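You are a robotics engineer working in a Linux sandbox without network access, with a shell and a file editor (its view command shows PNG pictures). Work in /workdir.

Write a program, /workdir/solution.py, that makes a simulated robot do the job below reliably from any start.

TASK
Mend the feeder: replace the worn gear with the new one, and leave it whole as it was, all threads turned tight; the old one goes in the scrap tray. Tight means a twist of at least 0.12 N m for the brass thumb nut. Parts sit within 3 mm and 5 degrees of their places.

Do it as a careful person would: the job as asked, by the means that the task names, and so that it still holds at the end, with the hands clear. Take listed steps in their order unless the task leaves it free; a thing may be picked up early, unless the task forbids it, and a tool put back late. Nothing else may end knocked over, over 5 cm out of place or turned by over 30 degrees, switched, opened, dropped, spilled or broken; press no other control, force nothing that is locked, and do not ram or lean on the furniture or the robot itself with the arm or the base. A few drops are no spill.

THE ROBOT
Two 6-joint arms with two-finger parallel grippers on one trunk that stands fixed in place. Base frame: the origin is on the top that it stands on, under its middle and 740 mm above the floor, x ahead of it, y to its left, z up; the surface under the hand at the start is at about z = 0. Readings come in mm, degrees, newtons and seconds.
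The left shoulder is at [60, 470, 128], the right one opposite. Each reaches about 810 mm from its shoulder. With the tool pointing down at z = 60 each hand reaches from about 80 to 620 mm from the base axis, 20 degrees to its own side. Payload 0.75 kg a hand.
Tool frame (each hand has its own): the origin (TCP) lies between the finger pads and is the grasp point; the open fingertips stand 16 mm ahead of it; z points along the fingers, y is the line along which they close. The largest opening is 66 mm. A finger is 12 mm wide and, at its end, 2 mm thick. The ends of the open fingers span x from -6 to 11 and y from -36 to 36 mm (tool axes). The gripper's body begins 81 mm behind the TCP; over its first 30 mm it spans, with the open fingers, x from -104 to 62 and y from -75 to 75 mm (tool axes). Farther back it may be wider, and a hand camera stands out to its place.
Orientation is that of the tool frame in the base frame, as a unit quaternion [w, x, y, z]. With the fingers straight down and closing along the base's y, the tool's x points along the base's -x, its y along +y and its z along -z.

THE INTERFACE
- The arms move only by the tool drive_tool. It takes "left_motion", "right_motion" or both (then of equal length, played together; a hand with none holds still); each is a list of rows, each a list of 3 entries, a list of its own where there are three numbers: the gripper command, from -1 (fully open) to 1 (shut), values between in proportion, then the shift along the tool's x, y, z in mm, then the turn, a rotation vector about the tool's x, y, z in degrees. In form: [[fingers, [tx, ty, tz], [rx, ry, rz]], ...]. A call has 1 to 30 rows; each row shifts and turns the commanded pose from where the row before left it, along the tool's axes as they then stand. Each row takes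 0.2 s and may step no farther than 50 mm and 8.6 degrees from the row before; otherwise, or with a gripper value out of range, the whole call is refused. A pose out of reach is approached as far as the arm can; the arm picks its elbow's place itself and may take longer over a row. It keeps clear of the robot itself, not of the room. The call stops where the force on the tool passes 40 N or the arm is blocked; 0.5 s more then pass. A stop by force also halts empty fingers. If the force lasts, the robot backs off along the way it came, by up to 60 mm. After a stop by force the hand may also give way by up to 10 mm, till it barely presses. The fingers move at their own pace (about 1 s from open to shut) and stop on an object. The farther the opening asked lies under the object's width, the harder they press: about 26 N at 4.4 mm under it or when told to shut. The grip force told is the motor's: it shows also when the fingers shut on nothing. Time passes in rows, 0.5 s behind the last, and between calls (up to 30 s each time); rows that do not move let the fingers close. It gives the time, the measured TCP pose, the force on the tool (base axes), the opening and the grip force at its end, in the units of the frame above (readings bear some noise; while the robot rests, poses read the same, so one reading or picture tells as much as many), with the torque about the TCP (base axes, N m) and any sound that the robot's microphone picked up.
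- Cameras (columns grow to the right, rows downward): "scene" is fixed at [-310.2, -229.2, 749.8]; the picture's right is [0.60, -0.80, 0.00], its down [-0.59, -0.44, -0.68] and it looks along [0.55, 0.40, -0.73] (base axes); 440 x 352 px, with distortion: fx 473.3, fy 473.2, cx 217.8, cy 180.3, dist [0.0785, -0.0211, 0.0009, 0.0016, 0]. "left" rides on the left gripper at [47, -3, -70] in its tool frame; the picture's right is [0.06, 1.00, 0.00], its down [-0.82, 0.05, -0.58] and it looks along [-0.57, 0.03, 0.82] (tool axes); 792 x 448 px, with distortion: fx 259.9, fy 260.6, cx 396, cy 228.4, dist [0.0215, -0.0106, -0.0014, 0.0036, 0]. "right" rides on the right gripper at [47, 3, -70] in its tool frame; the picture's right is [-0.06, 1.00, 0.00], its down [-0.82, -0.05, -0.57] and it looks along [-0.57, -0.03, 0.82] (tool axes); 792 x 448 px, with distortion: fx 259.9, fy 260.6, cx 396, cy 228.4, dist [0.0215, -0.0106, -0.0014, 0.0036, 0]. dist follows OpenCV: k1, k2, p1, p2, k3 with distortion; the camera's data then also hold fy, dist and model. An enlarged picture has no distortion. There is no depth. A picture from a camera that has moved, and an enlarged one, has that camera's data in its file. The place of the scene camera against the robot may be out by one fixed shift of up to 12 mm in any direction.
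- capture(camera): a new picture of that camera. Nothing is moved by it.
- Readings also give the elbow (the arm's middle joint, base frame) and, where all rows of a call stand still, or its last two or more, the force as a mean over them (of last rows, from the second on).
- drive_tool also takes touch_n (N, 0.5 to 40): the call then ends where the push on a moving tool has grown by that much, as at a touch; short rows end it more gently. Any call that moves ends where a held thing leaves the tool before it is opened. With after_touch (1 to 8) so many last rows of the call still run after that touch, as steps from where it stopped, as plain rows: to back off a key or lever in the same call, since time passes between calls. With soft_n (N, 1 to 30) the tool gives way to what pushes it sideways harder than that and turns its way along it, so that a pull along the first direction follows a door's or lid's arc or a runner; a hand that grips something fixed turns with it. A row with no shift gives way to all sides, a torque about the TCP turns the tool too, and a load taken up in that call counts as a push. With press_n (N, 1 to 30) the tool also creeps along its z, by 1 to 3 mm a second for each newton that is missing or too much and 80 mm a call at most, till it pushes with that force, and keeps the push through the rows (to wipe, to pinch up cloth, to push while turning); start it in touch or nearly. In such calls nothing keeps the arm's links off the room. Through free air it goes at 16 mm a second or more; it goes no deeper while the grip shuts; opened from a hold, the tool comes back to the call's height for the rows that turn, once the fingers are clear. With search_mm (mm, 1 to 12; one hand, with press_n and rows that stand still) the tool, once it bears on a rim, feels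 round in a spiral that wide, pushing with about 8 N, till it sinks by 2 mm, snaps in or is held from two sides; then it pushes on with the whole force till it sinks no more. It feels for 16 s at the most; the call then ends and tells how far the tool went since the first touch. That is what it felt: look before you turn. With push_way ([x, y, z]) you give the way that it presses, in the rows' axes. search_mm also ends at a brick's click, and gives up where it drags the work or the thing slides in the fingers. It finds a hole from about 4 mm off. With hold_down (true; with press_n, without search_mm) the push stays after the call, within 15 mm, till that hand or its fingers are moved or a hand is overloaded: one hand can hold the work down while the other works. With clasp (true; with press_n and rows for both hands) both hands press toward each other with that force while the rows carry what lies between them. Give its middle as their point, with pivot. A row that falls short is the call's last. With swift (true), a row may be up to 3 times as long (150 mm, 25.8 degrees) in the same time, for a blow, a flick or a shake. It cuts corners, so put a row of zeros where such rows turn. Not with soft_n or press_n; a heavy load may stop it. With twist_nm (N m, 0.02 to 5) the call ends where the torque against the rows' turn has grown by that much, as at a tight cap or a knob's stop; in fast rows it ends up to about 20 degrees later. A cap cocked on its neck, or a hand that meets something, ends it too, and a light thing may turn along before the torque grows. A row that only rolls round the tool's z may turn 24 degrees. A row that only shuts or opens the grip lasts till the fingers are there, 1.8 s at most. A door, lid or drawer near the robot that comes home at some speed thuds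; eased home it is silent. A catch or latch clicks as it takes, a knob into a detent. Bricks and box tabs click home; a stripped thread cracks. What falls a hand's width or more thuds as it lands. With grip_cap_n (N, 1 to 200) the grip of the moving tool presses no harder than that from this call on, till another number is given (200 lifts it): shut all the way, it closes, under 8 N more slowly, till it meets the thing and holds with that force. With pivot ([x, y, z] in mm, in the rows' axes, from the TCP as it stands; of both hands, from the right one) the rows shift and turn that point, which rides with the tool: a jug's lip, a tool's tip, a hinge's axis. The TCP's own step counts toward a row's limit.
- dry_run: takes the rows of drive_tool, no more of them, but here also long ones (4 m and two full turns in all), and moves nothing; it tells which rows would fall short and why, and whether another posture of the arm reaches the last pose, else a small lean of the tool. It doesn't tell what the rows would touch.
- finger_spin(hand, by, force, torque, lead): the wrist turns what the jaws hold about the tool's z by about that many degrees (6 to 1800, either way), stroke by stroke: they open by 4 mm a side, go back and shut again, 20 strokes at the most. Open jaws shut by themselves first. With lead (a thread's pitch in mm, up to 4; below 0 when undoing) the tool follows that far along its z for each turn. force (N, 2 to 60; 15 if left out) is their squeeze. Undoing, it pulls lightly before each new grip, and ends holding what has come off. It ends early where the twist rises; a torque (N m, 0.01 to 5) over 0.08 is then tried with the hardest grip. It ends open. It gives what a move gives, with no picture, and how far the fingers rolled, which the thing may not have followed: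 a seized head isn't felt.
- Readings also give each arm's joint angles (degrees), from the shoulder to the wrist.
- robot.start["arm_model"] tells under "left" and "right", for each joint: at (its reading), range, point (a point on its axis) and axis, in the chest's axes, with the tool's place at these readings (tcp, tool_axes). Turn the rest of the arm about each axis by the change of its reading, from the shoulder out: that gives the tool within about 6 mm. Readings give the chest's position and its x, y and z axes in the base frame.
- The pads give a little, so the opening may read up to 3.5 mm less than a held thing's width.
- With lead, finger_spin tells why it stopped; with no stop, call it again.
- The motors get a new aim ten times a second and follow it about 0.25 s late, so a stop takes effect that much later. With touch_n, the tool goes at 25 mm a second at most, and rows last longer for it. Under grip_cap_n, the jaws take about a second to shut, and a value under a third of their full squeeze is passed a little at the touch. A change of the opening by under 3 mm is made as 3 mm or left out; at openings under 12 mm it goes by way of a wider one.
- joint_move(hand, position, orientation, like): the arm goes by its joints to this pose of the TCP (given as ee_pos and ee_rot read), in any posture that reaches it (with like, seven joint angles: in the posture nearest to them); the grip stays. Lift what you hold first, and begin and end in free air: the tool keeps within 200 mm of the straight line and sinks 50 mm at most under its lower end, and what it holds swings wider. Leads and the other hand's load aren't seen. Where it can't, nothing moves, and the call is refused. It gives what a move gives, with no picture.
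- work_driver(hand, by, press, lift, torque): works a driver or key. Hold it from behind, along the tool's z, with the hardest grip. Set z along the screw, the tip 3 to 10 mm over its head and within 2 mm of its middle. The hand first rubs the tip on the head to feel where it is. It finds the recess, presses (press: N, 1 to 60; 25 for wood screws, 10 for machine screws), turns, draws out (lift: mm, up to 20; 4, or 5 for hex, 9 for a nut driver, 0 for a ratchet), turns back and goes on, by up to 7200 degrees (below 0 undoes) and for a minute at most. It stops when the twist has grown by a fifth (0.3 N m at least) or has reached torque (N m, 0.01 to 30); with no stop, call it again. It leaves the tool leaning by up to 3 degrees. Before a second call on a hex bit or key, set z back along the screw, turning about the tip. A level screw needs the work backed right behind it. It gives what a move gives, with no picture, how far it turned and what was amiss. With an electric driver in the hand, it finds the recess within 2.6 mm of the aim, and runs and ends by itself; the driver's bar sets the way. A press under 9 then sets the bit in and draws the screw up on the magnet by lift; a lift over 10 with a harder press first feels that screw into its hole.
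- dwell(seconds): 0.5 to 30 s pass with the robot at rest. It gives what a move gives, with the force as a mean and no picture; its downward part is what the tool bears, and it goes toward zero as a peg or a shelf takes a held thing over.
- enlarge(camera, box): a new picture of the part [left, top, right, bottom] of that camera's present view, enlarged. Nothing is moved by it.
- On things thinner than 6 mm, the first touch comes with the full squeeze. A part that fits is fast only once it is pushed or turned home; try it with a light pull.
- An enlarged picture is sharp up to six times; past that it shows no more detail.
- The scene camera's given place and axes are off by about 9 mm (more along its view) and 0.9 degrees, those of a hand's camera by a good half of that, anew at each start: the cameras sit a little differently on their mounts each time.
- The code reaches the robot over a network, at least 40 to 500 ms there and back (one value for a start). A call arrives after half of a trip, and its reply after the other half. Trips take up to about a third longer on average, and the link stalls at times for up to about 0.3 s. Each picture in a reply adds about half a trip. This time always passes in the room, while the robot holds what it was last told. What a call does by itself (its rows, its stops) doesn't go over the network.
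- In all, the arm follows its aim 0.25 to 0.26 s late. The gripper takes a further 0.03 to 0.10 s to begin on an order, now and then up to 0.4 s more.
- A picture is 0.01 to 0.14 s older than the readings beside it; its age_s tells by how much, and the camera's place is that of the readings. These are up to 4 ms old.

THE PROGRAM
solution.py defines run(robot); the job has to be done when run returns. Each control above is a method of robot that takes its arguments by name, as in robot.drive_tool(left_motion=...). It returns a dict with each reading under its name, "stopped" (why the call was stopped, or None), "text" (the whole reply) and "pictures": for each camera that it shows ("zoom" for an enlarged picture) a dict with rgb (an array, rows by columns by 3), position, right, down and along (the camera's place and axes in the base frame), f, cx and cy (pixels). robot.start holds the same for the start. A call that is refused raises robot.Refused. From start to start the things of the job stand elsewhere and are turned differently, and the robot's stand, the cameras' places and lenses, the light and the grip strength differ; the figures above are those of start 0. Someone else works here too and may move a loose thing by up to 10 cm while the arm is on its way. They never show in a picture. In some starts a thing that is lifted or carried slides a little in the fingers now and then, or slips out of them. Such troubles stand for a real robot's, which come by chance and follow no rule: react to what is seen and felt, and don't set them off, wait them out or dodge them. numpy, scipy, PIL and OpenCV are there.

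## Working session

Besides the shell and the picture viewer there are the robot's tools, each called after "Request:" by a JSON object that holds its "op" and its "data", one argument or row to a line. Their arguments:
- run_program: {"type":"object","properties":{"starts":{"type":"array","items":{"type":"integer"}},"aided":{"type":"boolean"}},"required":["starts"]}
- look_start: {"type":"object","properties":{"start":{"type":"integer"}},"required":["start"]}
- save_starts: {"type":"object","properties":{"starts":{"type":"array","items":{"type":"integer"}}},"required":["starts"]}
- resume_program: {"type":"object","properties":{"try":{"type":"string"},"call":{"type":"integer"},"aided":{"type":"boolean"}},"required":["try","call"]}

Start 0 reads:
clock: 0.0
left_ee_pos: [386.1, 278.1, 230.7]
left_ee_rot: [-0.006, 0.002, 1.0, 0.003]
left_force: [-0.2, -0.3, 0.7]
left_wrist_torque: [0.04, 0.01, 0.02]
left_grip_width: 65.9
left_grip_force: 0.1
left_joint angles: [30.4, 4.2, 0.0, 84.4, 0.1, 92.2, 30.2]
left_elbow: [130.0, 429.0, 423.1]
right_ee_pos: [350.3, -43.7, 229.4]
right_ee_rot: [-0.004, -0.002, 1.0, -0.006]
right_force: [-0.9, -0.8, -0.2]
right_wrist_torque: [0.05, -0.05, 0.01]
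right_grip_width: 65.9
right_grip_force: 0.2
right_joint angles: [55.7, 40.7, 0.0, 27.2, 0.1, 112.9, 55.5]
right_elbow: [196.1, -271.1, 317.2]
chest position: [-0.1, 0.0, 127.9]
chest axes: [[1.0, -0.0004, 0.0], [0.0004, 1.0, 0.0], [0.0, 0.0, 1.0]]
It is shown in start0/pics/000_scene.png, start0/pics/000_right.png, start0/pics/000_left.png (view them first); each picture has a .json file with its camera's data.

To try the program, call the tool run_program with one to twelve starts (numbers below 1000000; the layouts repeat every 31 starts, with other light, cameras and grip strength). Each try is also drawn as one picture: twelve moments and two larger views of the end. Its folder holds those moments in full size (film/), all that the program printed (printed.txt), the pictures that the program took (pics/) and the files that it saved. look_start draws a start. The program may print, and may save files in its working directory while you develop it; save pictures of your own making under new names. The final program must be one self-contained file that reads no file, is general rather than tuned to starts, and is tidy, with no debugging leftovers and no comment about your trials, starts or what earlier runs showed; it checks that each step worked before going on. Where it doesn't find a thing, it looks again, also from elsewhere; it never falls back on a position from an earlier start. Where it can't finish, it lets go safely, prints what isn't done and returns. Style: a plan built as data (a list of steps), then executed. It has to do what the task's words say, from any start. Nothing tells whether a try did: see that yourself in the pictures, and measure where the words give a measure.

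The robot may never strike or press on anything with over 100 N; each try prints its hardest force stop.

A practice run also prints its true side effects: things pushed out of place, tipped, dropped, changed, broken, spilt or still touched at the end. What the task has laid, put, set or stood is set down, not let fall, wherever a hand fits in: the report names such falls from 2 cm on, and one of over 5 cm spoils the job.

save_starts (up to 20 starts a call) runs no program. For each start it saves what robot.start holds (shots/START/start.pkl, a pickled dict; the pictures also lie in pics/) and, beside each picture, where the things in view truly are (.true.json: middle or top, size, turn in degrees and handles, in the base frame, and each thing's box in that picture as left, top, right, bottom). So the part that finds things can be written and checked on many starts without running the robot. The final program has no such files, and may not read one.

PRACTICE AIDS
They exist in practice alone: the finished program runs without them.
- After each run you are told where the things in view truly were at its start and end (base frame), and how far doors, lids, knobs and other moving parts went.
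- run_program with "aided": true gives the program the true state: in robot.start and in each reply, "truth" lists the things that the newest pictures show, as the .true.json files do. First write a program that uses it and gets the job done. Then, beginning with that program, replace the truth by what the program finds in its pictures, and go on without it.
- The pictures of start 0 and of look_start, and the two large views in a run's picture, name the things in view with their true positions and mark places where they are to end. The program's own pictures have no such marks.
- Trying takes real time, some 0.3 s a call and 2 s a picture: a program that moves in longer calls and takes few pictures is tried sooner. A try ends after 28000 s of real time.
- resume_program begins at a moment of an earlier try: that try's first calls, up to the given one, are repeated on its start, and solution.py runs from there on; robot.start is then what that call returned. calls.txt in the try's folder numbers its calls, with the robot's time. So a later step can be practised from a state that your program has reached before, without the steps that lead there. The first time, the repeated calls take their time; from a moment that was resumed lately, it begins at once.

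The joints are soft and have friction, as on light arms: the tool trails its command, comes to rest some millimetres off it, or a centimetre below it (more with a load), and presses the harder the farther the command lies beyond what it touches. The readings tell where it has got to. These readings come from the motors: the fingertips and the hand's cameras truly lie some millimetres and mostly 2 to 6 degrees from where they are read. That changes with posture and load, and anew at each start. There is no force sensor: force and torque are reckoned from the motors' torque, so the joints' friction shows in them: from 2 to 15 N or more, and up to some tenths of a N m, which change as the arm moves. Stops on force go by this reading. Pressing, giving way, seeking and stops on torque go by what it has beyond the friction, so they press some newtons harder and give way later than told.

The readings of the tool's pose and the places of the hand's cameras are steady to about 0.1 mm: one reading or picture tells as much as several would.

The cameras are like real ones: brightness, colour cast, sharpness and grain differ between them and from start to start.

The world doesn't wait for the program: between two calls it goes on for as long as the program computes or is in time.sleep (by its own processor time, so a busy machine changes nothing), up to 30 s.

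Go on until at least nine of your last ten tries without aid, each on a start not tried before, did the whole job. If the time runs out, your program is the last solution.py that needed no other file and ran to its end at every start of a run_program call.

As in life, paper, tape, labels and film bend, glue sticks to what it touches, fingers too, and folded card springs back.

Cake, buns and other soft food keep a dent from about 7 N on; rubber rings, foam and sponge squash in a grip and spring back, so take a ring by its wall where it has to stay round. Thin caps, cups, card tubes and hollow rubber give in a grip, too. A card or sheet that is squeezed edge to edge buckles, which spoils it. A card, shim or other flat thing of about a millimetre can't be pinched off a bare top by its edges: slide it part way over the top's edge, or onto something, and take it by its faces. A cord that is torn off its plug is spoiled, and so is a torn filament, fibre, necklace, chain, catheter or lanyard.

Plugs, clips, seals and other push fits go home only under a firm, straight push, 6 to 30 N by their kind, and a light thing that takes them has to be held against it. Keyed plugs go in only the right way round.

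```bash
cd /workdir; ls -laR . | head -50; cat start0/pics/*.json; nproc; free -g; python3 -V; pip list 2>/dev/null
```

```text
.:
total 16
drwxr-xr-x  4 agent agent 4096 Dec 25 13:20 .
drwxr-xr-x 22 root  root  4096 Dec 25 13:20 ..
drwxr-xr-x  2 agent agent 4096 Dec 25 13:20 pics
drwxr-xr-x  3 agent agent 4096 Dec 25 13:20 start0

./pics:
total 8
drwxr-xr-x 2 agent agent 4096 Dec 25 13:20 .
drwxr-xr-x 4 agent agent 4096 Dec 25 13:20 ..

./start0:
total 12
drwxr-xr-x 3 agent agent 4096 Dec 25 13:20 .
drwxr-xr-x 4 agent agent 4096 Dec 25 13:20 ..
drwxr-xr-x 2 agent agent 4096 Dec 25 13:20 pics

./start0/pics:
total 1180
drwxr-xr-x 2 agent agent   4096 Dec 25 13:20 .
drwxr-xr-x 3 agent agent   4096 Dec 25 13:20 ..
-rw-r--r-- 1 agent agent    274 Jan  1  1970 000_left.json
-rw-r--r-- 1 agent agent 477135 Jan  1  1970 000_left.png
-rw-r--r-- 1 agent agent    276 Jan  1  1970 000_right.json
-rw-r--r-- 1 agent agent 457737 Jan  1  1970 000_right.png
-rw-r--r-- 1 agent agent    273 Jan  1  1970 000_scene.json
-rw-r--r-- 1 agent agent 248711 Jan  1  1970 000_scene.png
{"position": [339.3, 273.9, 301.0], "right": [-0.0567, 0.9984, 0.0061], "down": [0.8231, 0.0433, 0.5663], "along": [0.5651, 0.0371, -0.8242], "f": 259.9, "cx": 396.0, "cy": 228.4, "fy": 260.6, "dist": [0.0215, -0.0106, -0.0014, 0.0036, 0], "model": "radial", "age_s": 0.027}{"position": [304.5, -40.7, 299.9], "right": [0.0563, 0.9983, -0.0117], "down": [0.8215, -0.0397, 0.5688], "along": [0.5674, -0.0417, -0.8223], "f": 259.9, "cx": 396.0, "cy": 228.4, "fy": 260.6, "dist": [0.0215, -0.0106, -0.0014, 0.0036, 0], "model": "radial", "age_s": 0.024}{"position": [-310.2, -229.2, 749.8], "right": [0.596, -0.803, 0.0], "down": [-0.5892, -0.4373, -0.6794], "along": [0.5456, 0.4049, -0.7337], "f": 473.3, "cx": 217.8, "cy":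 180.3, "fy": 473.2, "dist": [0.0785, -0.0211, 0.0009, 0.0016, 0], "model": "radial", "age_s": 0.047}2
               total        used        free      shared  buff/cache   available
Mem:               3           0           3           0           0           3
Swap:              0           0           0
Python 3.13.15
```

View /workdir/start0/pics/000_scene.png

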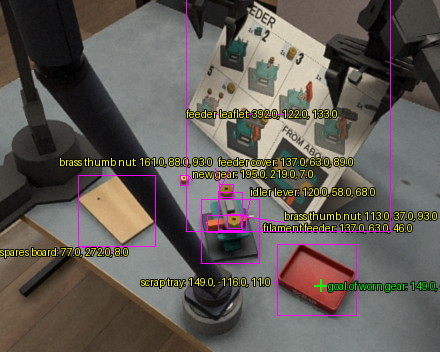

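View /workdir/start0/pics/000_right.png

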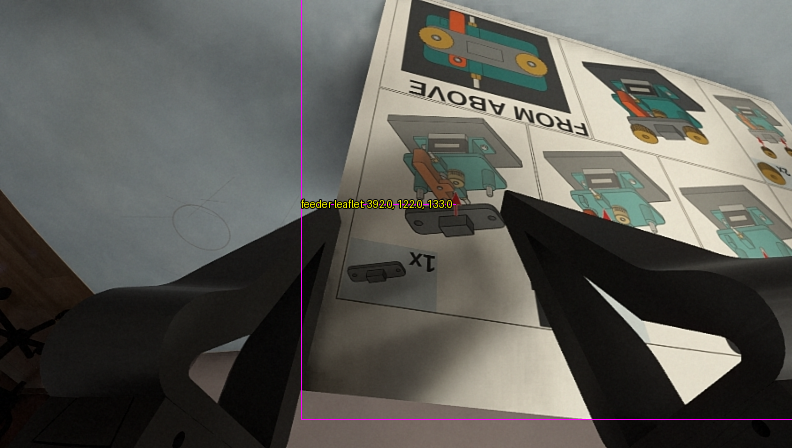

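View /workdir/start0/pics/000_left.png

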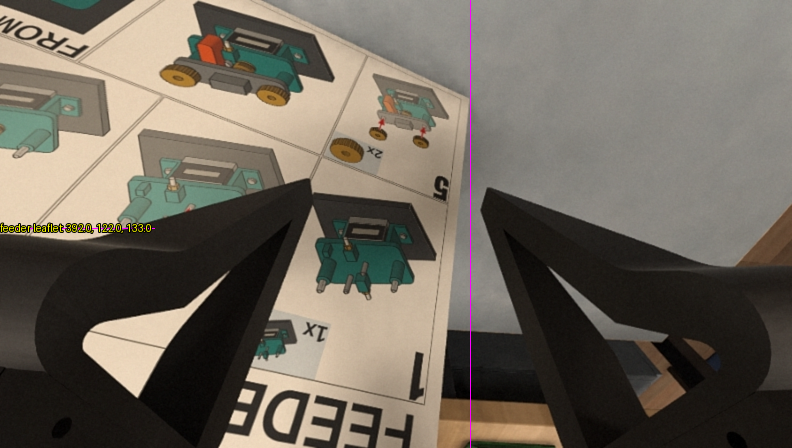

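Request:
{"op": "save_starts", "data": {
  "starts": [0,1,2,3,4,5,6,7,8,9,10,11,12,13,14,15]
}}

```text
shots/0: start.pkl, pics/000_scene.true.json, pics/000_right.true.json, pics/000_left.true.json
shots/1: start.pkl, pics/000_scene.true.json, pics/000_right.true.json, pics/000_left.true.json
shots/2: start.pkl, pics/000_scene.true.json, pics/000_right.true.json, pics/000_left.true.json
shots/3: start.pkl, pics/000_scene.true.json, pics/000_right.true.json, pics/000_left.true.json
shots/4: start.pkl, pics/000_scene.true.json, pics/000_right.true.json, pics/000_left.true.json
shots/5: start.pkl, pics/000_scene.true.json, pics/000_right.true.json, pics/000_left.true.json
shots/6: start.pkl, pics/000_scene.true.json, pics/000_right.true.json, pics/000_left.true.json
shots/7: start.pkl, pics/000_scene.true.json, pics/000_right.true.json, pics/000_left.true.json
shots/8: start.pkl, pics/000_scene.true.json, pics/000_right.true.json, pics/000_left.true.json
shots/9: start.pkl, pics/000_scene.true.json, pics/000_right.true.json, pics/000_left.true.json
shots/10: start.pkl, pics/000_scene.true.json, pics/000_right.true.json, pics/000_left.true.json
shots/11: start.pkl, pics/000_scene.true.json, pics/000_right.true.json, pics/000_left.true.json
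shots/12: start.pkl, pics/000_scene.true.json, pics/000_right.true.json, pics/000_left.true.json
shots/13: start.pkl, pics/000_scene.true.json, pics/000_right.true.json, pics/000_left.true.json
shots/14: start.pkl, pics/000_scene.true.json, pics/000_right.true.json, pics/000_left.true.json
shots/15: start.pkl, pics/000_scene.true.json, pics/000_right.true.json, pics/000_left.true.json
```

Request:
{"op": "look_start", "data": {
  "start": 1
}}

```text
clock: 0.0
left_ee_pos: [288.0, -0.7, 228.3]
left_ee_rot: [-0.003, 0.004, 1.0, 0.006]
left_force: [0.1, -0.1, -0.1]
left_wrist_torque: [-0.02, 0.04, 0.01]
left_grip_width: 65.9
left_grip_force: 0.0
left_joint angles: [64.1, 46.5, 0.0, 16.5, 0.1, 117.9, 63.8]
left_elbow: [173.0, 237.1, 291.0]
right_ee_pos: [303.8, -286.5, 294.6]
right_ee_rot: [-0.005, -0.001, 1.0, -0.003]
right_force: [-0.5, -0.1, -0.2]
right_wrist_torque: [-0.02, 0.02, -0.01]
right_grip_width: 65.9
right_grip_force: 0.1
right_joint angles: [36.9, -8.6, 0.0, 86.9, 0.2, 102.4, 36.8]
right_elbow: [71.0, -461.9, 434.0]
chest position: [0.2, 0.2, 127.9]
chest axes: [[1.0, -0.0004, 0.0], [0.0004, 1.0, 0.0], [0.0, 0.0, 1.0]]
pictures: runs/002_start1/pics/000_scene.png, runs/002_start1/pics/000_right.png, runs/002_start1/pics/000_left.png
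```

```bash
cd /workdir; cat shots/0/pics/000_scene.true.json; echo; cat shots/1/pics/000_scene.true.json; echo; python3 -c "
import pickle
s=pickle.load(open('shots/0/start.pkl','rb'))
for k,v in s.items():
    if k=='pictures':
        for c,p in v.items(): print(c,{a:(b if a!='rgb' else b.shape) for a,b in p.items()})
    else: print(k,repr(v))
"; python3 -c "import numpy,scipy,cv2,PIL;print(numpy.__version__,scipy.__version__,cv2.__version__,PIL.__version__)"; python3 -c "import matplotlib" ; python3 -c "import torch"; which gcc g++
```

```text
{"time_s": 0.0, "things": [{"name": "filament feeder", "centre": [137.0, 63.0, 46.0], "size": [110.0, 90.0, 92.0], "yaw": -133.0, "tilt": 0, "foot_top_z": [0.0, 92.0], "box": [201, 199, 259, 263]}, {"name": "new gear", "centre": [195.0, 219.0, 7.0], "size": [16.0, 16.0, 14.0], "yaw": -144.0, "tilt": 0, "foot_top_z": [0.0, 14.0], "box": [180, 175, 188, 185]}, {"name": "idler lever", "centre": [120.0, 58.0, 68.0], "size": [22.0, 70.0, 20.0], "yaw": -133.0, "tilt": 0, "foot_top_z": [58.0, 78.0], "box": [207, 215, 246, 232]}, {"name": "feeder cover", "centre": [137.0, 63.0, 89.0], "size": [86.0, 30.0, 18.0], "yaw": -133.0, "tilt": 0, "foot_top_z": [80.0, 98.0], "box": [218, 192, 242, 230]}, {"name": "brass thumb nut", "centre": [161.0, 88.0, 93.0], "size": [25.0, 25.0, 14.0], "yaw": -133.0, "tilt": 0, "foot_top_z": [86.0, 100.0], "box": [219, 184, 233, 197]}, {"name": "brass thumb nut", "centre": [113.0, 37.0, 93.0], "size": [25.0, 25.0, 14.0], "yaw": -133.0, "tilt": 0, "foot_top_z": [86.0, 100.0], "box": [227, 214, 241, 228]}, {"name": "scrap tray", "top": [149.0, -116.0, 4.0], "size": [100.0, 80.0], "yaw": -88.0}, {"name": "feeder leaflet", "centre": [392.0, 122.0, 133.0], "size": [420.0, 193.0, 265.0], "yaw": -108.0, "tilt":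 0, "foot_top_z": [0.0, 265.0], "box": [186, -1, 390, 231]}, {"name": "scrap tray", "centre": [149.0, -116.0, 11.0], "size": [110.0, 90.0, 22.0], "yaw": -88.0, "tilt": 0, "foot_top_z": [0.0, 22.0], "box": [277, 244, 356, 315]}, {"name": "spares board", "centre": [77.0, 272.0, 8.0], "size": [150.0, 130.0, 15.0], "yaw": -100.0, "tilt": 0, "foot_top_z": [0.0, 15.0], "box": [78, 175, 155, 246]}]}
{"time_s": 0.0, "things": [{"name": "filament feeder", "centre": [132.0, -17.0, 46.0], "size": [110.0, 90.0, 92.0], "yaw": -110.0, "tilt": 0, "foot_top_z": [0.0, 92.0], "box": [135, 210, 201, 268]}, {"name": "new gear", "centre": [99.0, 177.0, 16.0], "size": [16.0, 16.0, 14.0], "yaw": -93.0, "tilt": 0, "foot_top_z": [9.0, 23.0], "box": [93, 302, 104, 315]}, {"name": "idler lever", "centre": [118.0, -28.0, 68.0], "size": [22.0, 70.0, 20.0], "yaw": -110.0, "tilt": 0, "foot_top_z": [58.0, 78.0], "box": [173, 211, 193, 231]}, {"name": "feeder cover", "centre": [132.0, -17.0, 89.0], "size": [86.0, 30.0, 18.0], "yaw": -110.0, "tilt": 0, "foot_top_z": [80.0, 98.0], "box": [145, 199, 193, 222]}, {"name": "brass thumb nut", "centre": [144.0, 16.0, 93.0], "size": [25.0, 25.0, 14.0], "yaw": -110.0, "tilt": 0, "foot_top_z": [86.0, 100.0], "box": [144, 204, 157, 216]}, {"name": "brass thumb nut", "centre": [119.0, -50.0, 93.0], "size": [25.0, 25.0, 14.0], "yaw": -110.0, "tilt": 0, "foot_top_z": [86.0, 100.0], "box": [180, 193, 193, 205]}, {"name": "worn gear", "centre": [132.0, -17.0, 65.0], "size": [16.0, 16.0, 14.0], "yaw": -110.0, "tilt": 0, "foot_top_z": [58.0, 72.0], "box": [166, 215, 175, 223]}, {"name": "scrap tray", "top": [40.0, -172.0, 4.0], "size": [100.0, 80.0], "yaw": -102.0}, {"name": "feeder leaflet", "centre": [322.0, 67.0, 133.0], "size": [420.0, 193.0, 265.0], "yaw": -89.0, "tilt":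 0, "foot_top_z": [0.0, 265.0], "box": [-11, 74, 180, 315]}, {"name": "scrap tray", "centre": [40.0, -172.0, 11.0], "size": [110.0, 90.0, 22.0], "yaw": -102.0, "tilt": 0, "foot_top_z": [0.0, 22.0], "box": [233, 197, 293, 245]}, {"name": "spares board", "centre": [82.0, 224.0, 8.0], "size": [150.0, 130.0, 15.0], "yaw": -64.0, "tilt": 0, "foot_top_z": [0.0, 15.0], "box": [18, 293, 142, 364]}]}
stopped None
text 'clock: 0.0\nleft_ee_pos: [386.1, 278.1, 230.7]\nleft_ee_rot: [-0.006, 0.002, 1.0, 0.003]\nleft_force: [-0.2, -0.3, 0.7]\nleft_wrist_torque: [0.04, 0.01, 0.02]\nleft_grip_width: 65.9\nleft_grip_force: 0.1\nleft_joint angles: [30.4, 4.2, 0.0, 84.4, 0.1, 92.2, 30.2]\nleft_elbow: [130.0, 429.0, 423.1]\nright_ee_pos: [350.3, -43.7, 229.4]\nright_ee_rot: [-0.004, -0.002, 1.0, -0.006]\nright_force: [-0.9, -0.8, -0.2]\nright_wrist_torque: [0.05, -0.05, 0.01]\nright_grip_width: 65.9\nright_grip_force: 0.2\nright_joint angles: [55.7, 40.7, 0.0, 27.2, 0.1, 112.9, 55.5]\nright_elbow: [196.1, -271.1, 317.2]\nchest position: [-0.1, 0.0, 127.9]\nchest axes: [[1.0, -0.0004, 0.0], [0.0004, 1.0, 0.0], [0.0, 0.0, 1.0]]'
clock 0.0
left_ee_pos [386.1, 278.1, 230.7]
left_ee_rot [-0.006, 0.002, 1.0, 0.003]
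left_force [-0.2, -0.3, 0.7]
left_wrist_torque [0.04, 0.01, 0.02]
left_grip_width 65.9
left_grip_force 0.1
left_joint angles [30.4, 4.2, 0.0, 84.4, 0.1, 92.2, 30.2]
left_elbow [130.0, 429.0, 423.1]
right_ee_pos [350.3, -43.7, 229.4]
right_ee_rot [-0.004, -0.002, 1.0, -0.006]
right_force [-0.9, -0.8, -0.2]
right_wrist_torque [0.05, -0.05, 0.01]
right_grip_width 65.9
right_grip_force 0.2
right_joint angles [55.7, 40.7, 0.0, 27.2, 0.1, 112.9, 55.5]
right_elbow [196.1, -271.1, 317.2]
chest position [-0.1, 0.0, 127.9]
chest axes [[1.0, -0.0004, 0.0], [0.0004, 1.0, 0.0], [0.0, 0.0, 1.0]]
scene {'position': array([-310.2, -229.2,  749.8]), 'right': array([ 0.596, -0.803,  0.   ]), 'down': array([-0.5892, -0.4373, -0.6794]), 'along': array([ 0.5456,  0.4049, -0.7337]), 'f': 473.3, 'cx': 217.8, 'cy': 180.3, 'fy': 473.2, 'dist': array([ 0.0785, -0.0211,  0.0009,  0.0016,  0.    ]), 'model': 'radial', 'age_s': 0.047, 'rgb': (352, 440, 3)}
right {'position': array([304.5, -40.7, 299.9]), 'right': array([ 0.0563,  0.9983, -0.0117]), 'down': array([ 0.8215, -0.0397,  0.5688]), 'along': array([ 0.5674, -0.0417, -0.8223]), 'f': 259.9, 'cx': 396.0, 'cy': 228.4, 'fy': 260.6, 'dist': array([ 0.0215, -0.0106, -0.0014,  0.0036,  0.    ]), 'model': 'radial', 'age_s': 0.024, 'rgb': (448, 792, 3)}
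left {'position': array([339.3, 273.9, 301. ]), 'right': array([-0.0567,  0.9984,  0.0061]), 'down': array([0.8231, 0.0433, 0.5663]), 'along': array([ 0.5651,  0.0371, -0.8242]), 'f': 259.9, 'cx': 396.0, 'cy': 228.4, 'fy': 260.6, 'dist': array([ 0.0215, -0.0106, -0.0014,  0.0036,  0.    ]), 'model': 'radial', 'age_s': 0.027, 'rgb': (448, 792, 3)}
arm_model {'left': {'at': [30.42, 4.17, 0.0, 84.37, 0.09, 92.25, 30.23], 'range': [[-175.0, 175.0], [-104.0, 70.0], [0.0, 0.0], [2.0, 178.0], [-175.0, 175.0], [-105.0, 126.0], [-175.0, 175.0]], 'point': [[60.0, 470.0, -48.0], [60.0, 470.0, 0.0], [60.0, 470.0, 0.0], [130.0, 428.9, 294.9], [302.4, 327.6, 300.0], [388.6, 277.0, 302.5], [387.3, 277.6, 197.8]], 'axis': [[0.0, 0.0, -1.0], [0.5064, 0.8623, 0.0], [0.0, 0.0, 0.0], [0.5064, 0.8623, 0.0], [-0.862, 0.5062, -0.0254], [0.5064, 0.8623, -0.0015], [0.0127, -0.0057, 0.9999]], 'slides': [False, False, False, False, False, False, False], 'tcp': [386.2, 278.2, 102.8], 'tool_axes': [[-0.9999, 0.0026, 0.0119], [0.0027, 1.0, 0.0057], [-0.0119, 0.0057, -0.9999]]}, 'right': {'at': [55.72, 40.73, 0.0, 27.22, 0.1, 112.9, 55.5], 'range': [[-175.0, 175.0], [-104.0, 70.0], [0.0, 0.0], [2.0, 178.0], [-175.0, 175.0], [-105.0, 126.0], [-175.0, 175.0]], 'point': [[60.0, -470.0, -48.0], [60.0, -470.0, 0.0], [60.0, -470.0, 0.0], [195.7, -271.0, 188.5], [300.1, -117.8, 263.6], [352.3, -41.2, 301.1], [351.3, -42.4, 196.4]], 'axis': [[0.0, 0.0, 1.0], [-0.8263, 0.5633, 0.0], [0.0, 0.0, 0.0], [-0.8263, 0.5633, 0.0], [0.5221, 0.7658, 0.3754], [-0.8266, 0.5627, 0.0016], [-0.0097, -0.0114, -0.9999]], 'slides': [False, False, False, False, False, False, False], 'tcp': [350.4, -43.5, 101.4], 'tool_axes': [[-1.0, -0.0036, 0.009], [-0.0037, 0.9999, -0.0114], [-0.009, -0.0114, -0.9999]]}}
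2.3.5 1.16.1 4.12.0 12.3.0Traceback (most recent call last):
  File "<string>", line 1, in <module>
    import matplotlib
ModuleNotFoundError: No module named 'matplotlib'
Traceback (most recent call last):
  File "<string>", line 1, in <module>
    import torch
ModuleNotFoundError: No module named 'torch'
which: no gcc in (/usr/local/sbin:/usr/local/bin:/usr/sbin:/usr/bin:/sbin:/bin)
which: no g++ in (/usr/local/sbin:/usr/local/bin:/usr/sbin:/usr/bin:/sbin:/bin)
```

View /workdir/runs/002_start1/pics/000_scene.png

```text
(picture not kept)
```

```bash
cd /workdir; mkdir -p dev tmp; cat > dev/sheet.py <<'E'
import pickle,json,numpy as np,cv2,sys
ims=[]
for s in range(16):
    st=pickle.load(open(f'shots/{s}/start.pkl','rb'))
    im=st['pictures']['scene']['rgb'][:,:,::-1].copy()
    cv2.putText(im,str(s),(5,20),0,0.7,(0,255,255),2)
    ims.append(im)
    T=json.load(open(f'shots/{s}/pics/000_scene.true.json'))['things']
    p=st['pictures']['scene']
    print(s,p['position'],round(p['f']),im.shape,st['left_ee_pos'],st['right_ee_pos'])
    for t in T:
        if t['name'] in('filament feeder','new gear','scrap tray','spares board','feeder leaflet') and 'centre' in t: print('    ',t['name'],t['centre'],t['size'],t['yaw'])
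for k in range(2):
    a=ims[k*8:k*8+8]
    cv2.imwrite(f'tmp/sheet{k}.png',np.vstack([np.hstack(a[:4]),np.hstack(a[4:])]))
E
python3 dev/sheet.py
```

```text
0 [-310.2 -229.2  749.8] 473 (352, 440, 3) [386.1, 278.1, 230.7] [350.3, -43.7, 229.4]
     filament feeder [137.0, 63.0, 46.0] [110.0, 90.0, 92.0] -133.0
     new gear [195.0, 219.0, 7.0] [16.0, 16.0, 14.0] -144.0
     feeder leaflet [392.0, 122.0, 133.0] [420.0, 193.0, 265.0] -108.0
     scrap tray [149.0, -116.0, 11.0] [110.0, 90.0, 22.0] -88.0
     spares board [77.0, 272.0, 8.0] [150.0, 130.0, 15.0] -100.0
1 [-397.7  470.7  615.8] 469 (352, 440, 3) [288.0, -0.7, 228.3] [303.8, -286.5, 294.6]
     filament feeder [132.0, -17.0, 46.0] [110.0, 90.0, 92.0] -110.0
     new gear [99.0, 177.0, 16.0] [16.0, 16.0, 14.0] -93.0
     feeder leaflet [322.0, 67.0, 133.0] [420.0, 193.0, 265.0] -89.0
     scrap tray [40.0, -172.0, 11.0] [110.0, 90.0, 22.0] -102.0
     spares board [82.0, 224.0, 8.0] [150.0, 130.0, 15.0] -64.0
2 [-115.1 -513.8  738.8] 428 (352, 440, 3) [342.8, 81.7, 228.9] [304.8, -287.0, 297.5]
     filament feeder [161.0, -2.0, 46.0] [110.0, 90.0, 92.0] -58.0
     new gear [136.0, 284.0, 16.0] [16.0, 16.0, 14.0] 71.0
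     feeder leaflet [396.0, -93.0, 133.0] [420.0, 193.0, 265.0] -84.0
     scrap tray [177.0, -254.0, 11.0] [110.0, 90.0, 22.0] -76.0
     spares board [94.0, 239.0, 8.0] [150.0, 130.0, 15.0] -59.0
3 [-292.3 -394.9  665.3] 460 (352, 440, 3) [324.5, 137.6, 230.2] [335.3, -107.6, 229.7]
     filament feeder [214.0, 43.0, 46.0] [110.0, 90.0, 92.0] -59.0
     new gear [121.0, 252.0, 16.0] [16.0, 16.0, 14.0] -144.0
     feeder leaflet [415.0, 98.0, 133.0] [420.0, 193.0, 265.0] -94.0
     scrap tray [132.0, -117.0, 11.0] [110.0, 90.0, 22.0] -70.0
     spares board [157.0, 272.0, 8.0] [150.0, 130.0, 15.0] -118.0
4 [-330.1  568.9  551.7] 468 (352, 440, 3) [287.3, 206.5, 280.0] [285.4, -43.4, 274.7]
     filament feeder [181.0, 58.0, 46.0] [110.0, 90.0, 92.0] -91.0
     new gear [153.0, 305.0, 7.0] [16.0, 16.0, 14.0] 96.0
     feeder leaflet [370.0, 30.0, 133.0] [420.0, 193.0, 265.0] -88.0
     scrap tray [120.0, -111.0, 11.0] [110.0, 90.0, 22.0] -72.0
     spares board [53.0, 221.0, 8.0] [150.0, 130.0, 15.0] -98.0
5 [-312.  -262.1  785.3] 473 (352, 440, 3) [336.8, 102.5, 229.5] [350.9, -225.7, 230.6]
     filament feeder [158.0, 22.0, 46.0] [110.0, 90.0, 92.0] -63.0
     new gear [71.0, 311.0, 16.0] [16.0, 16.0, 14.0] 65.0
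     feeder leaflet [375.0, 157.0, 133.0] [420.0, 193.0, 265.0] -99.0
     scrap tray [129.0, -185.0, 11.0] [110.0, 90.0, 22.0] -77.0
     spares board [119.0, 231.0, 8.0] [150.0, 130.0, 15.0] -103.0
6 [-331.   858.8  720.2] 473 (352, 440, 3) [294.7, 196.4, 291.0] [285.7, -39.8, 269.0]
     filament feeder [190.0, 70.0, 46.0] [110.0, 90.0, 92.0] -162.0
     new gear [157.0, 228.0, 16.0] [16.0, 16.0, 14.0] -54.0
     feeder leaflet [395.0, 31.0, 133.0] [420.0, 193.0, 265.0] -89.0
     scrap tray [125.0, -131.0, 11.0] [110.0, 90.0, 22.0] -70.0
     spares board [141.0, 267.0, 8.0] [150.0, 130.0, 15.0] -112.0
7 [521.3 567.1 594.6] 473 (352, 440, 3) [292.3, 198.6, 268.8] [347.3, -61.0, 228.8]
     filament feeder [144.0, -11.0, 46.0] [110.0, 90.0, 92.0] 106.0
     new gear [132.0, -181.0, 16.0] [16.0, 16.0, 14.0] 99.0
     scrap tray [43.0, 197.0, 11.0] [110.0, 90.0, 22.0] 65.0
     spares board [95.0, -223.0, 8.0] [150.0, 130.0, 15.0] 110.0
8 [366.1 240.9 896.4] 444 (352, 440, 3) [321.0, 146.0, 271.0] [331.6, -120.8, 229.8]
     filament feeder [169.0, -20.0, 46.0] [110.0, 90.0, 92.0] 135.0
     new gear [74.0, -184.0, 16.0] [16.0, 16.0, 14.0] -79.0
     spares board [38.0, -225.0, 8.0] [150.0, 130.0, 15.0] 66.0
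     scrap tray [22.0, 164.0, 11.0] [110.0, 90.0, 22.0] 115.0
9 [ 391.7 -545.3  924.4] 473 (352, 440, 3) [332.2, 431.3, 265.6] [395.6, -470.1, 203.5]
     filament feeder [140.0, 45.0, 46.0] [110.0, 90.0, 92.0] 52.0
     new gear [50.0, -155.0, 16.0] [16.0, 16.0, 14.0] 154.0
     scrap tray [73.0, 203.0, 11.0] [110.0, 90.0, 22.0] 93.0
10 [-243.7  557.2  659. ] 450 (352, 440, 3) [324.7, 137.3, 230.2] [322.2, -143.3, 230.2]
     filament feeder [217.0, 39.0, 46.0] [110.0, 90.0, 92.0] -107.0
     new gear [153.0, 242.0, 16.0] [16.0, 16.0, 14.0] 98.0
     feeder leaflet [422.0, 171.0, 133.0] [420.0, 193.0, 265.0] -82.0
     scrap tray [123.0, -131.0, 11.0] [110.0, 90.0, 22.0] -83.0
     spares board [92.0, 232.0, 8.0] [150.0, 130.0, 15.0] -78.0
11 [  21.7 -468.4  781.4] 462 (352, 440, 3) [312.2, 164.4, 230.3] [329.1, -126.9, 230.1]
     filament feeder [161.0, 48.0, 46.0] [110.0, 90.0, 92.0] -22.0
     new gear [172.0, 332.0, 16.0] [16.0, 16.0, 14.0] 104.0
     feeder leaflet [409.0, 133.0, 133.0] [420.0, 193.0, 265.0] -74.0
     scrap tray [133.0, -155.0, 11.0] [110.0, 90.0, 22.0] -94.0
     spares board [135.0, 265.0, 8.0] [150.0, 130.0, 15.0] -72.0
12 [-208.1 -375.8  714.8] 473 (352, 440, 3) [319.8, 148.4, 229.6] [322.0, -145.4, 230.2]
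     filament feeder [209.0, 31.0, 46.0] [110.0, 90.0, 92.0] -63.0
     new gear [138.0, 230.0, 16.0] [16.0, 16.0, 14.0] 102.0
     feeder leaflet [396.0, 133.0, 133.0] [420.0, 193.0, 265.0] -89.0
     scrap tray [167.0, -121.0, 11.0] [110.0, 90.0, 22.0] -71.0
     spares board [154.0, 252.0, 8.0] [150.0, 130.0, 15.0] -126.0
13 [-268.9 -458.3  888.6] 402 (352, 440, 3) [397.4, 471.2, 301.8] [322.7, -382.0, 306.7]
     filament feeder [130.0, -53.0, 46.0] [110.0, 90.0, 92.0] -13.0
     new gear [195.0, 209.0, 16.0] [16.0, 16.0, 14.0] 23.0
     scrap tray [157.0, -241.0, 11.0] [110.0, 90.0, 22.0] -105.0
     feeder leaflet [393.0, -27.0, 133.0] [420.0, 193.0, 265.0] -86.0
14 [-216.  -356.5  740.2] 432 (352, 440, 3) [321.1, 146.2, 230.1] [321.1, -145.8, 230.6]
     filament feeder [229.0, 40.0, 46.0] [110.0, 90.0, 92.0] -75.0
     new gear [92.0, 264.0, 16.0] [16.0, 16.0, 14.0] -122.0
     feeder leaflet [412.0, 64.0, 133.0] [420.0, 193.0, 265.0] -92.0
     spares board [166.0, 222.0, 8.0] [150.0, 130.0, 15.0] -69.0
     scrap tray [143.0, -154.0, 11.0] [110.0, 90.0, 22.0] -51.0
15 [ 345.  -706.9  799.7] 473 (352, 440, 3) [351.4, 383.7, 316.0] [395.6, -470.8, 203.5]
     filament feeder [123.0, 21.0, 46.0] [110.0, 90.0, 92.0] 65.0
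     new gear [98.0, -160.0, 16.0] [16.0, 16.0, 14.0] -1.0
```

View /workdir/tmp/sheet0.png

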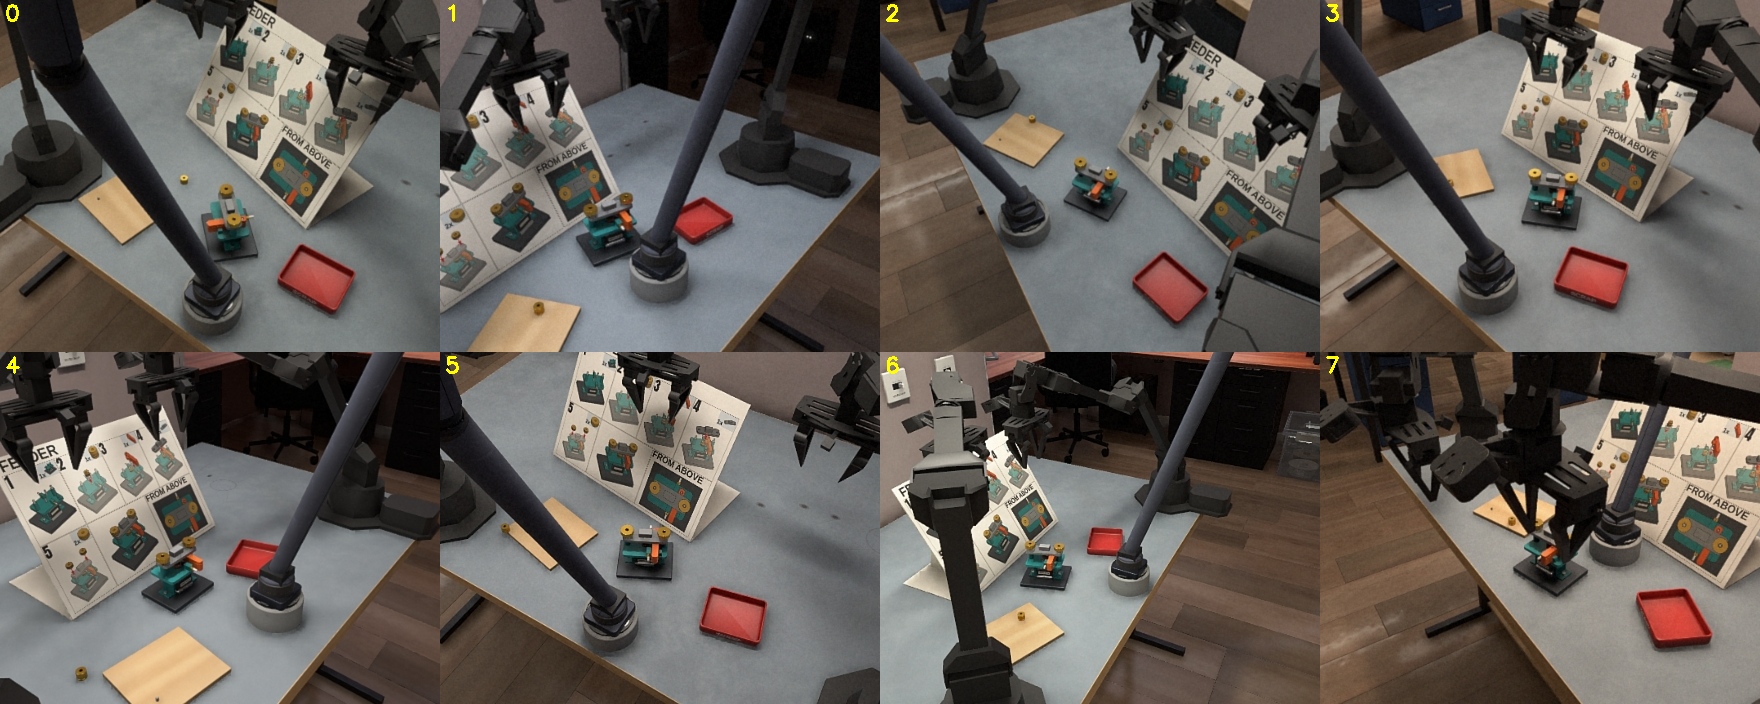

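View /workdir/tmp/sheet1.png

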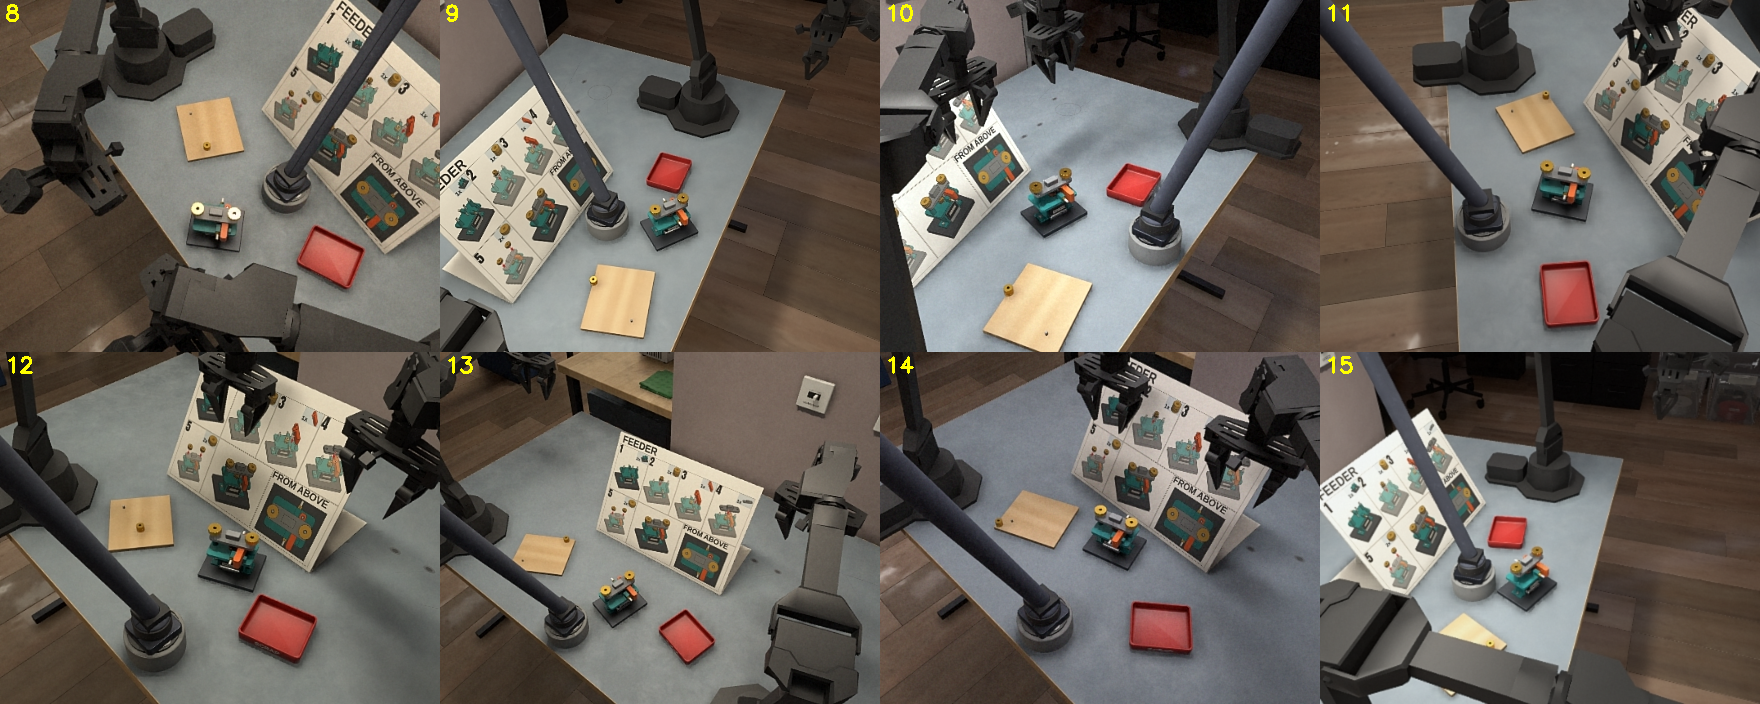

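Request:
{"op": "save_starts", "data": {
  "starts": [16,17,18,19,20,21,22,23,24,25,26,27,28,29,30,31,32,33,34,35]
}}

```text
shots/16: start.pkl, pics/000_scene.true.json, pics/000_right.true.json, pics/000_left.true.json
shots/17: start.pkl, pics/000_scene.true.json, pics/000_right.true.json, pics/000_left.true.json
shots/18: start.pkl, pics/000_scene.true.json, pics/000_right.true.json, pics/000_left.true.json
shots/19: start.pkl, pics/000_scene.true.json, pics/000_right.true.json, pics/000_left.true.json
shots/20: start.pkl, pics/000_scene.true.json, pics/000_right.true.json, pics/000_left.true.json
shots/21: start.pkl, pics/000_scene.true.json, pics/000_right.true.json, pics/000_left.true.json
shots/22: start.pkl, pics/000_scene.true.json, pics/000_right.true.json, pics/000_left.true.json
shots/23: start.pkl, pics/000_scene.true.json, pics/000_right.true.json, pics/000_left.true.json
shots/24: start.pkl, pics/000_scene.true.json, pics/000_right.true.json, pics/000_left.true.json
shots/25: start.pkl, pics/000_scene.true.json, pics/000_right.true.json, pics/000_left.true.json
shots/26: start.pkl, pics/000_scene.true.json, pics/000_right.true.json, pics/000_left.true.json
shots/27: start.pkl, pics/000_scene.true.json, pics/000_right.true.json, pics/000_left.true.json
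shots/28: start.pkl, pics/000_scene.true.json, pics/000_right.true.json, pics/000_left.true.json
shots/29: start.pkl, pics/000_scene.true.json, pics/000_right.true.json, pics/000_left.true.json
shots/30: start.pkl, pics/000_scene.true.json, pics/000_right.true.json, pics/000_left.true.json
shots/31: start.pkl, pics/000_scene.true.json, pics/000_right.true.json, pics/000_left.true.json
shots/32: start.pkl, pics/000_scene.true.json, pics/000_right.true.json, pics/000_left.true.json
shots/33: start.pkl, pics/000_scene.true.json, pics/000_right.true.json, pics/000_left.true.json
shots/34: start.pkl, pics/000_scene.true.json, pics/000_right.true.json, pics/000_left.true.json
shots/35: start.pkl, pics/000_scene.true.json, pics/000_right.true.json, pics/000_left.true.json
```

```bash
cd /workdir; cat > solution.py <<'E'
import numpy as np
def run(robot):
    r=robot.enlarge(camera='scene',box=[180,170,280,270])
    print(r['text'])
    print({k:(v if k!='rgb' else v.shape) for k,v in r['pictures']['zoom'].items()})
    r=robot.enlarge(camera='scene',box=[180,0,400,230])
    r=robot.enlarge(camera='scene',box=[180,30,290,130])
    r=robot.enlarge(camera='scene',box=[270,60,380,160])
    r=robot.enlarge(camera='scene',box=[200,100,360,230])
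    r=robot.enlarge(camera='right',box=[380,0,600,140])
    r=robot.enlarge(camera='right',box=[340,100,560,280])
    r=robot.enlarge(camera='left',box=[280,170,460,320])
    r=robot.enlarge(camera='left',box=[140,0,460,170])
    print(robot.start.get('truth'))
    print([m for m in dir(robot) if not m.startswith('_')])
E
```

```text
(no output)
```

Request:
{"op": "run_program", "data": {
  "starts": [0],
  "aided": true
}}

```text
start 0: the program ran to its end; ended at 3 s after 9 calls; force stops 0; side effects: none; picture: runs/004_start0/film.png
truly, at the start (base frame, mm): filament feeder middle [137.0, 63.0, 46.0], turned -133.0 degrees; new gear middle [195.0, 219.0, 7.0], turned -144.0 degrees; idler lever middle [120.0, 58.0, 68.0], turned -133.0 degrees; feeder cover middle [137.0, 63.0, 89.0], turned -133.0 degrees; brass thumb nut middle [161.0, 88.0, 93.0], turned -133.0 degrees; brass thumb nut middle [113.0, 37.0, 93.0], turned -133.0 degrees; scrap tray top [149.0, -116.0, 4.0], turned -88.0 degrees; feeder leaflet middle [392.0, 122.0, 133.0], turned -108.0 degrees; scrap tray middle [149.0, -116.0, 11.0], turned -88.0 degrees; spares board middle [77.0, 272.0, 8.0], turned -100.0 degrees
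truly, at the end (base frame, mm): filament feeder middle [137.0, 63.0, 46.0], turned -133.0 degrees; new gear middle [195.0, 219.0, 7.0], turned -144.0 degrees; idler lever middle [120.0, 58.0, 68.0], turned -133.0 degrees; feeder cover middle [137.0, 63.0, 89.0], turned -133.0 degrees; brass thumb nut middle [161.0, 88.0, 93.0], turned -133.0 degrees; brass thumb nut middle [113.0, 37.0, 93.0], turned -133.0 degrees; scrap tray top [149.0, -116.0, 4.0], turned -88.0 degrees; feeder leaflet middle [392.0, 122.0, 133.0], turned -108.0 degrees; scrap tray middle [149.0, -116.0, 11.0], turned -88.0 degrees; spares board middle [77.0, 272.0, 8.0], turned -100.0 degrees
3.52 times; it has an f, cx and cy of its own
{'position': array([-310.2, -229.2,  749.8]), 'right': array([ 0.596, -0.803,  0.   ]), 'down': array([-0.5892, -0.4373, -0.6794]), 'along': array([ 0.5456,  0.4049, -0.7337]), 'f': 1664.0, 'cx': 177.3, 'cy': 36.2, 'age_s': 0.021, 'rgb': (351, 440, 3)}
[{'name': 'filament feeder', 'centre': [137.0, 63.0, 46.0], 'size': [110.0, 90.0, 92.0], 'yaw': -133.0, 'tilt': 0, 'foot_top_z': [0.0, 92.0]}, {'name': 'new gear', 'centre': [195.0, 219.0, 7.0], 'size': [16.0, 16.0, 14.0], 'yaw': -144.0, 'tilt': 0, 'foot_top_z': [0.0, 14.0]}, {'name': 'idler lever', 'centre': [120.0, 58.0, 68.0], 'size': [22.0, 70.0, 20.0], 'yaw': -133.0, 'tilt': 0, 'foot_top_z': [58.0, 78.0]}, {'name': 'feeder cover', 'centre': [137.0, 63.0, 89.0], 'size': [86.0, 30.0, 18.0], 'yaw': -133.0, 'tilt': 0, 'foot_top_z': [80.0, 98.0]}, {'name': 'brass thumb nut', 'centre': [161.0, 88.0, 93.0], 'size': [25.0, 25.0, 14.0], 'yaw': -133.0, 'tilt': 0, 'foot_top_z': [86.0, 100.0]}, {'name': 'brass thumb nut', 'centre': [113.0, 37.0, 93.0], 'size': [25.0, 25.0, 14.0], 'yaw': -133.0, 'tilt': 0, 'foot_top_z': [86.0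, 100.0]}, {'name': 'scrap tray', 'top': [149.0, -116.0, 4.0], 'size': [100.0, 80.0], 'yaw': -88.0}, {'name': 'feeder leaflet', 'centre': [392.0, 122.0, 133.0], 'size': [420.0, 193.0, 265.0], 'yaw': -108.0, 'tilt': 0, 'foot_top_z': [0.0, 265.0]}, {'name': 'scrap tray', 'centre': [149.0, -116.0, 11.0], 'size': [110.0, 90.0, 22.0], 'yaw': -88.0, 'tilt': 0, 'foot_top_z': [0.0, 22.0]}, {'name': 'spares board', 'centre': [77.0, 272.0, 8.0], 'size': [150.0, 130.0, 15.0], 'yaw': -100.0, 'tilt': 0, 'foot_top_z': [0.0, 15.0]}]
['Refused', 'start']
```

```bash
cd /workdir; ls runs/004_start0 runs/004_start0/*/; cat runs/004_start0/calls.txt; cat > dev/mont.py <<'E'
import sys,cv2,numpy as np
def mont(files,out,cols=3,h=440):
    ims=[]
    for f in files:
        im=cv2.imread(f) if isinstance(f,str) else f
        im=cv2.resize(im,(int(im.shape[1]*h/im.shape[0]),h),interpolation=cv2.INTER_AREA if im.shape[0]>h else cv2.INTER_CUBIC)
        if isinstance(f,str): cv2.putText(im,f.split('/')[-1][:-4],(4,16),0,0.5,(0,255,255),1)
        ims.append(im)
    rows=[np.hstack(ims[i:i+cols]) for i in range(0,len(ims),cols)]
    W=max(r.shape[1] for r in rows)
    cv2.imwrite(out,np.vstack([np.pad(r,((0,0),(0,W-r.shape[1]),(0,0))) for r in rows]))
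if __name__=='__main__':
    mont(sys.argv[4:],sys.argv[1],int(sys.argv[2]),int(sys.argv[3]))
E
python3 dev/mont.py tmp/m.png 3 440 runs/004_start0/pics/*zoom*.png
```

```text
runs/004_start0:
calls.txt
film
film.png
pics
printed.txt
solution.py

runs/004_start0/film/:
00_0s.png
01_0s.png
02_0s.png
03_0s.png
04_0s.png
05_0s.png
06_3s.png
07_3s.png
08_3s.png
09_3s.png
10_3s.png
11_3s.png

runs/004_start0/pics/:
000_left.json
000_left.png
000_right.json
000_right.png
000_scene.json
000_scene.png
001_zoom.json
001_zoom.png
002_zoom.json
002_zoom.png
003_zoom.json
003_zoom.png
004_zoom.json
004_zoom.png
005_zoom.json
005_zoom.png
006_zoom.json
006_zoom.png
007_zoom.json
007_zoom.png
008_zoom.json
008_zoom.png
009_zoom.json
009_zoom.png
1 0.1 s enlarge
2 0.5 s enlarge
3 0.8 s enlarge
4 1.1 s enlarge
5 1.5 s enlarge
6 1.8 s enlarge
7 2.1 s enlarge
8 2.5 s enlarge
9 2.8 s enlarge
```

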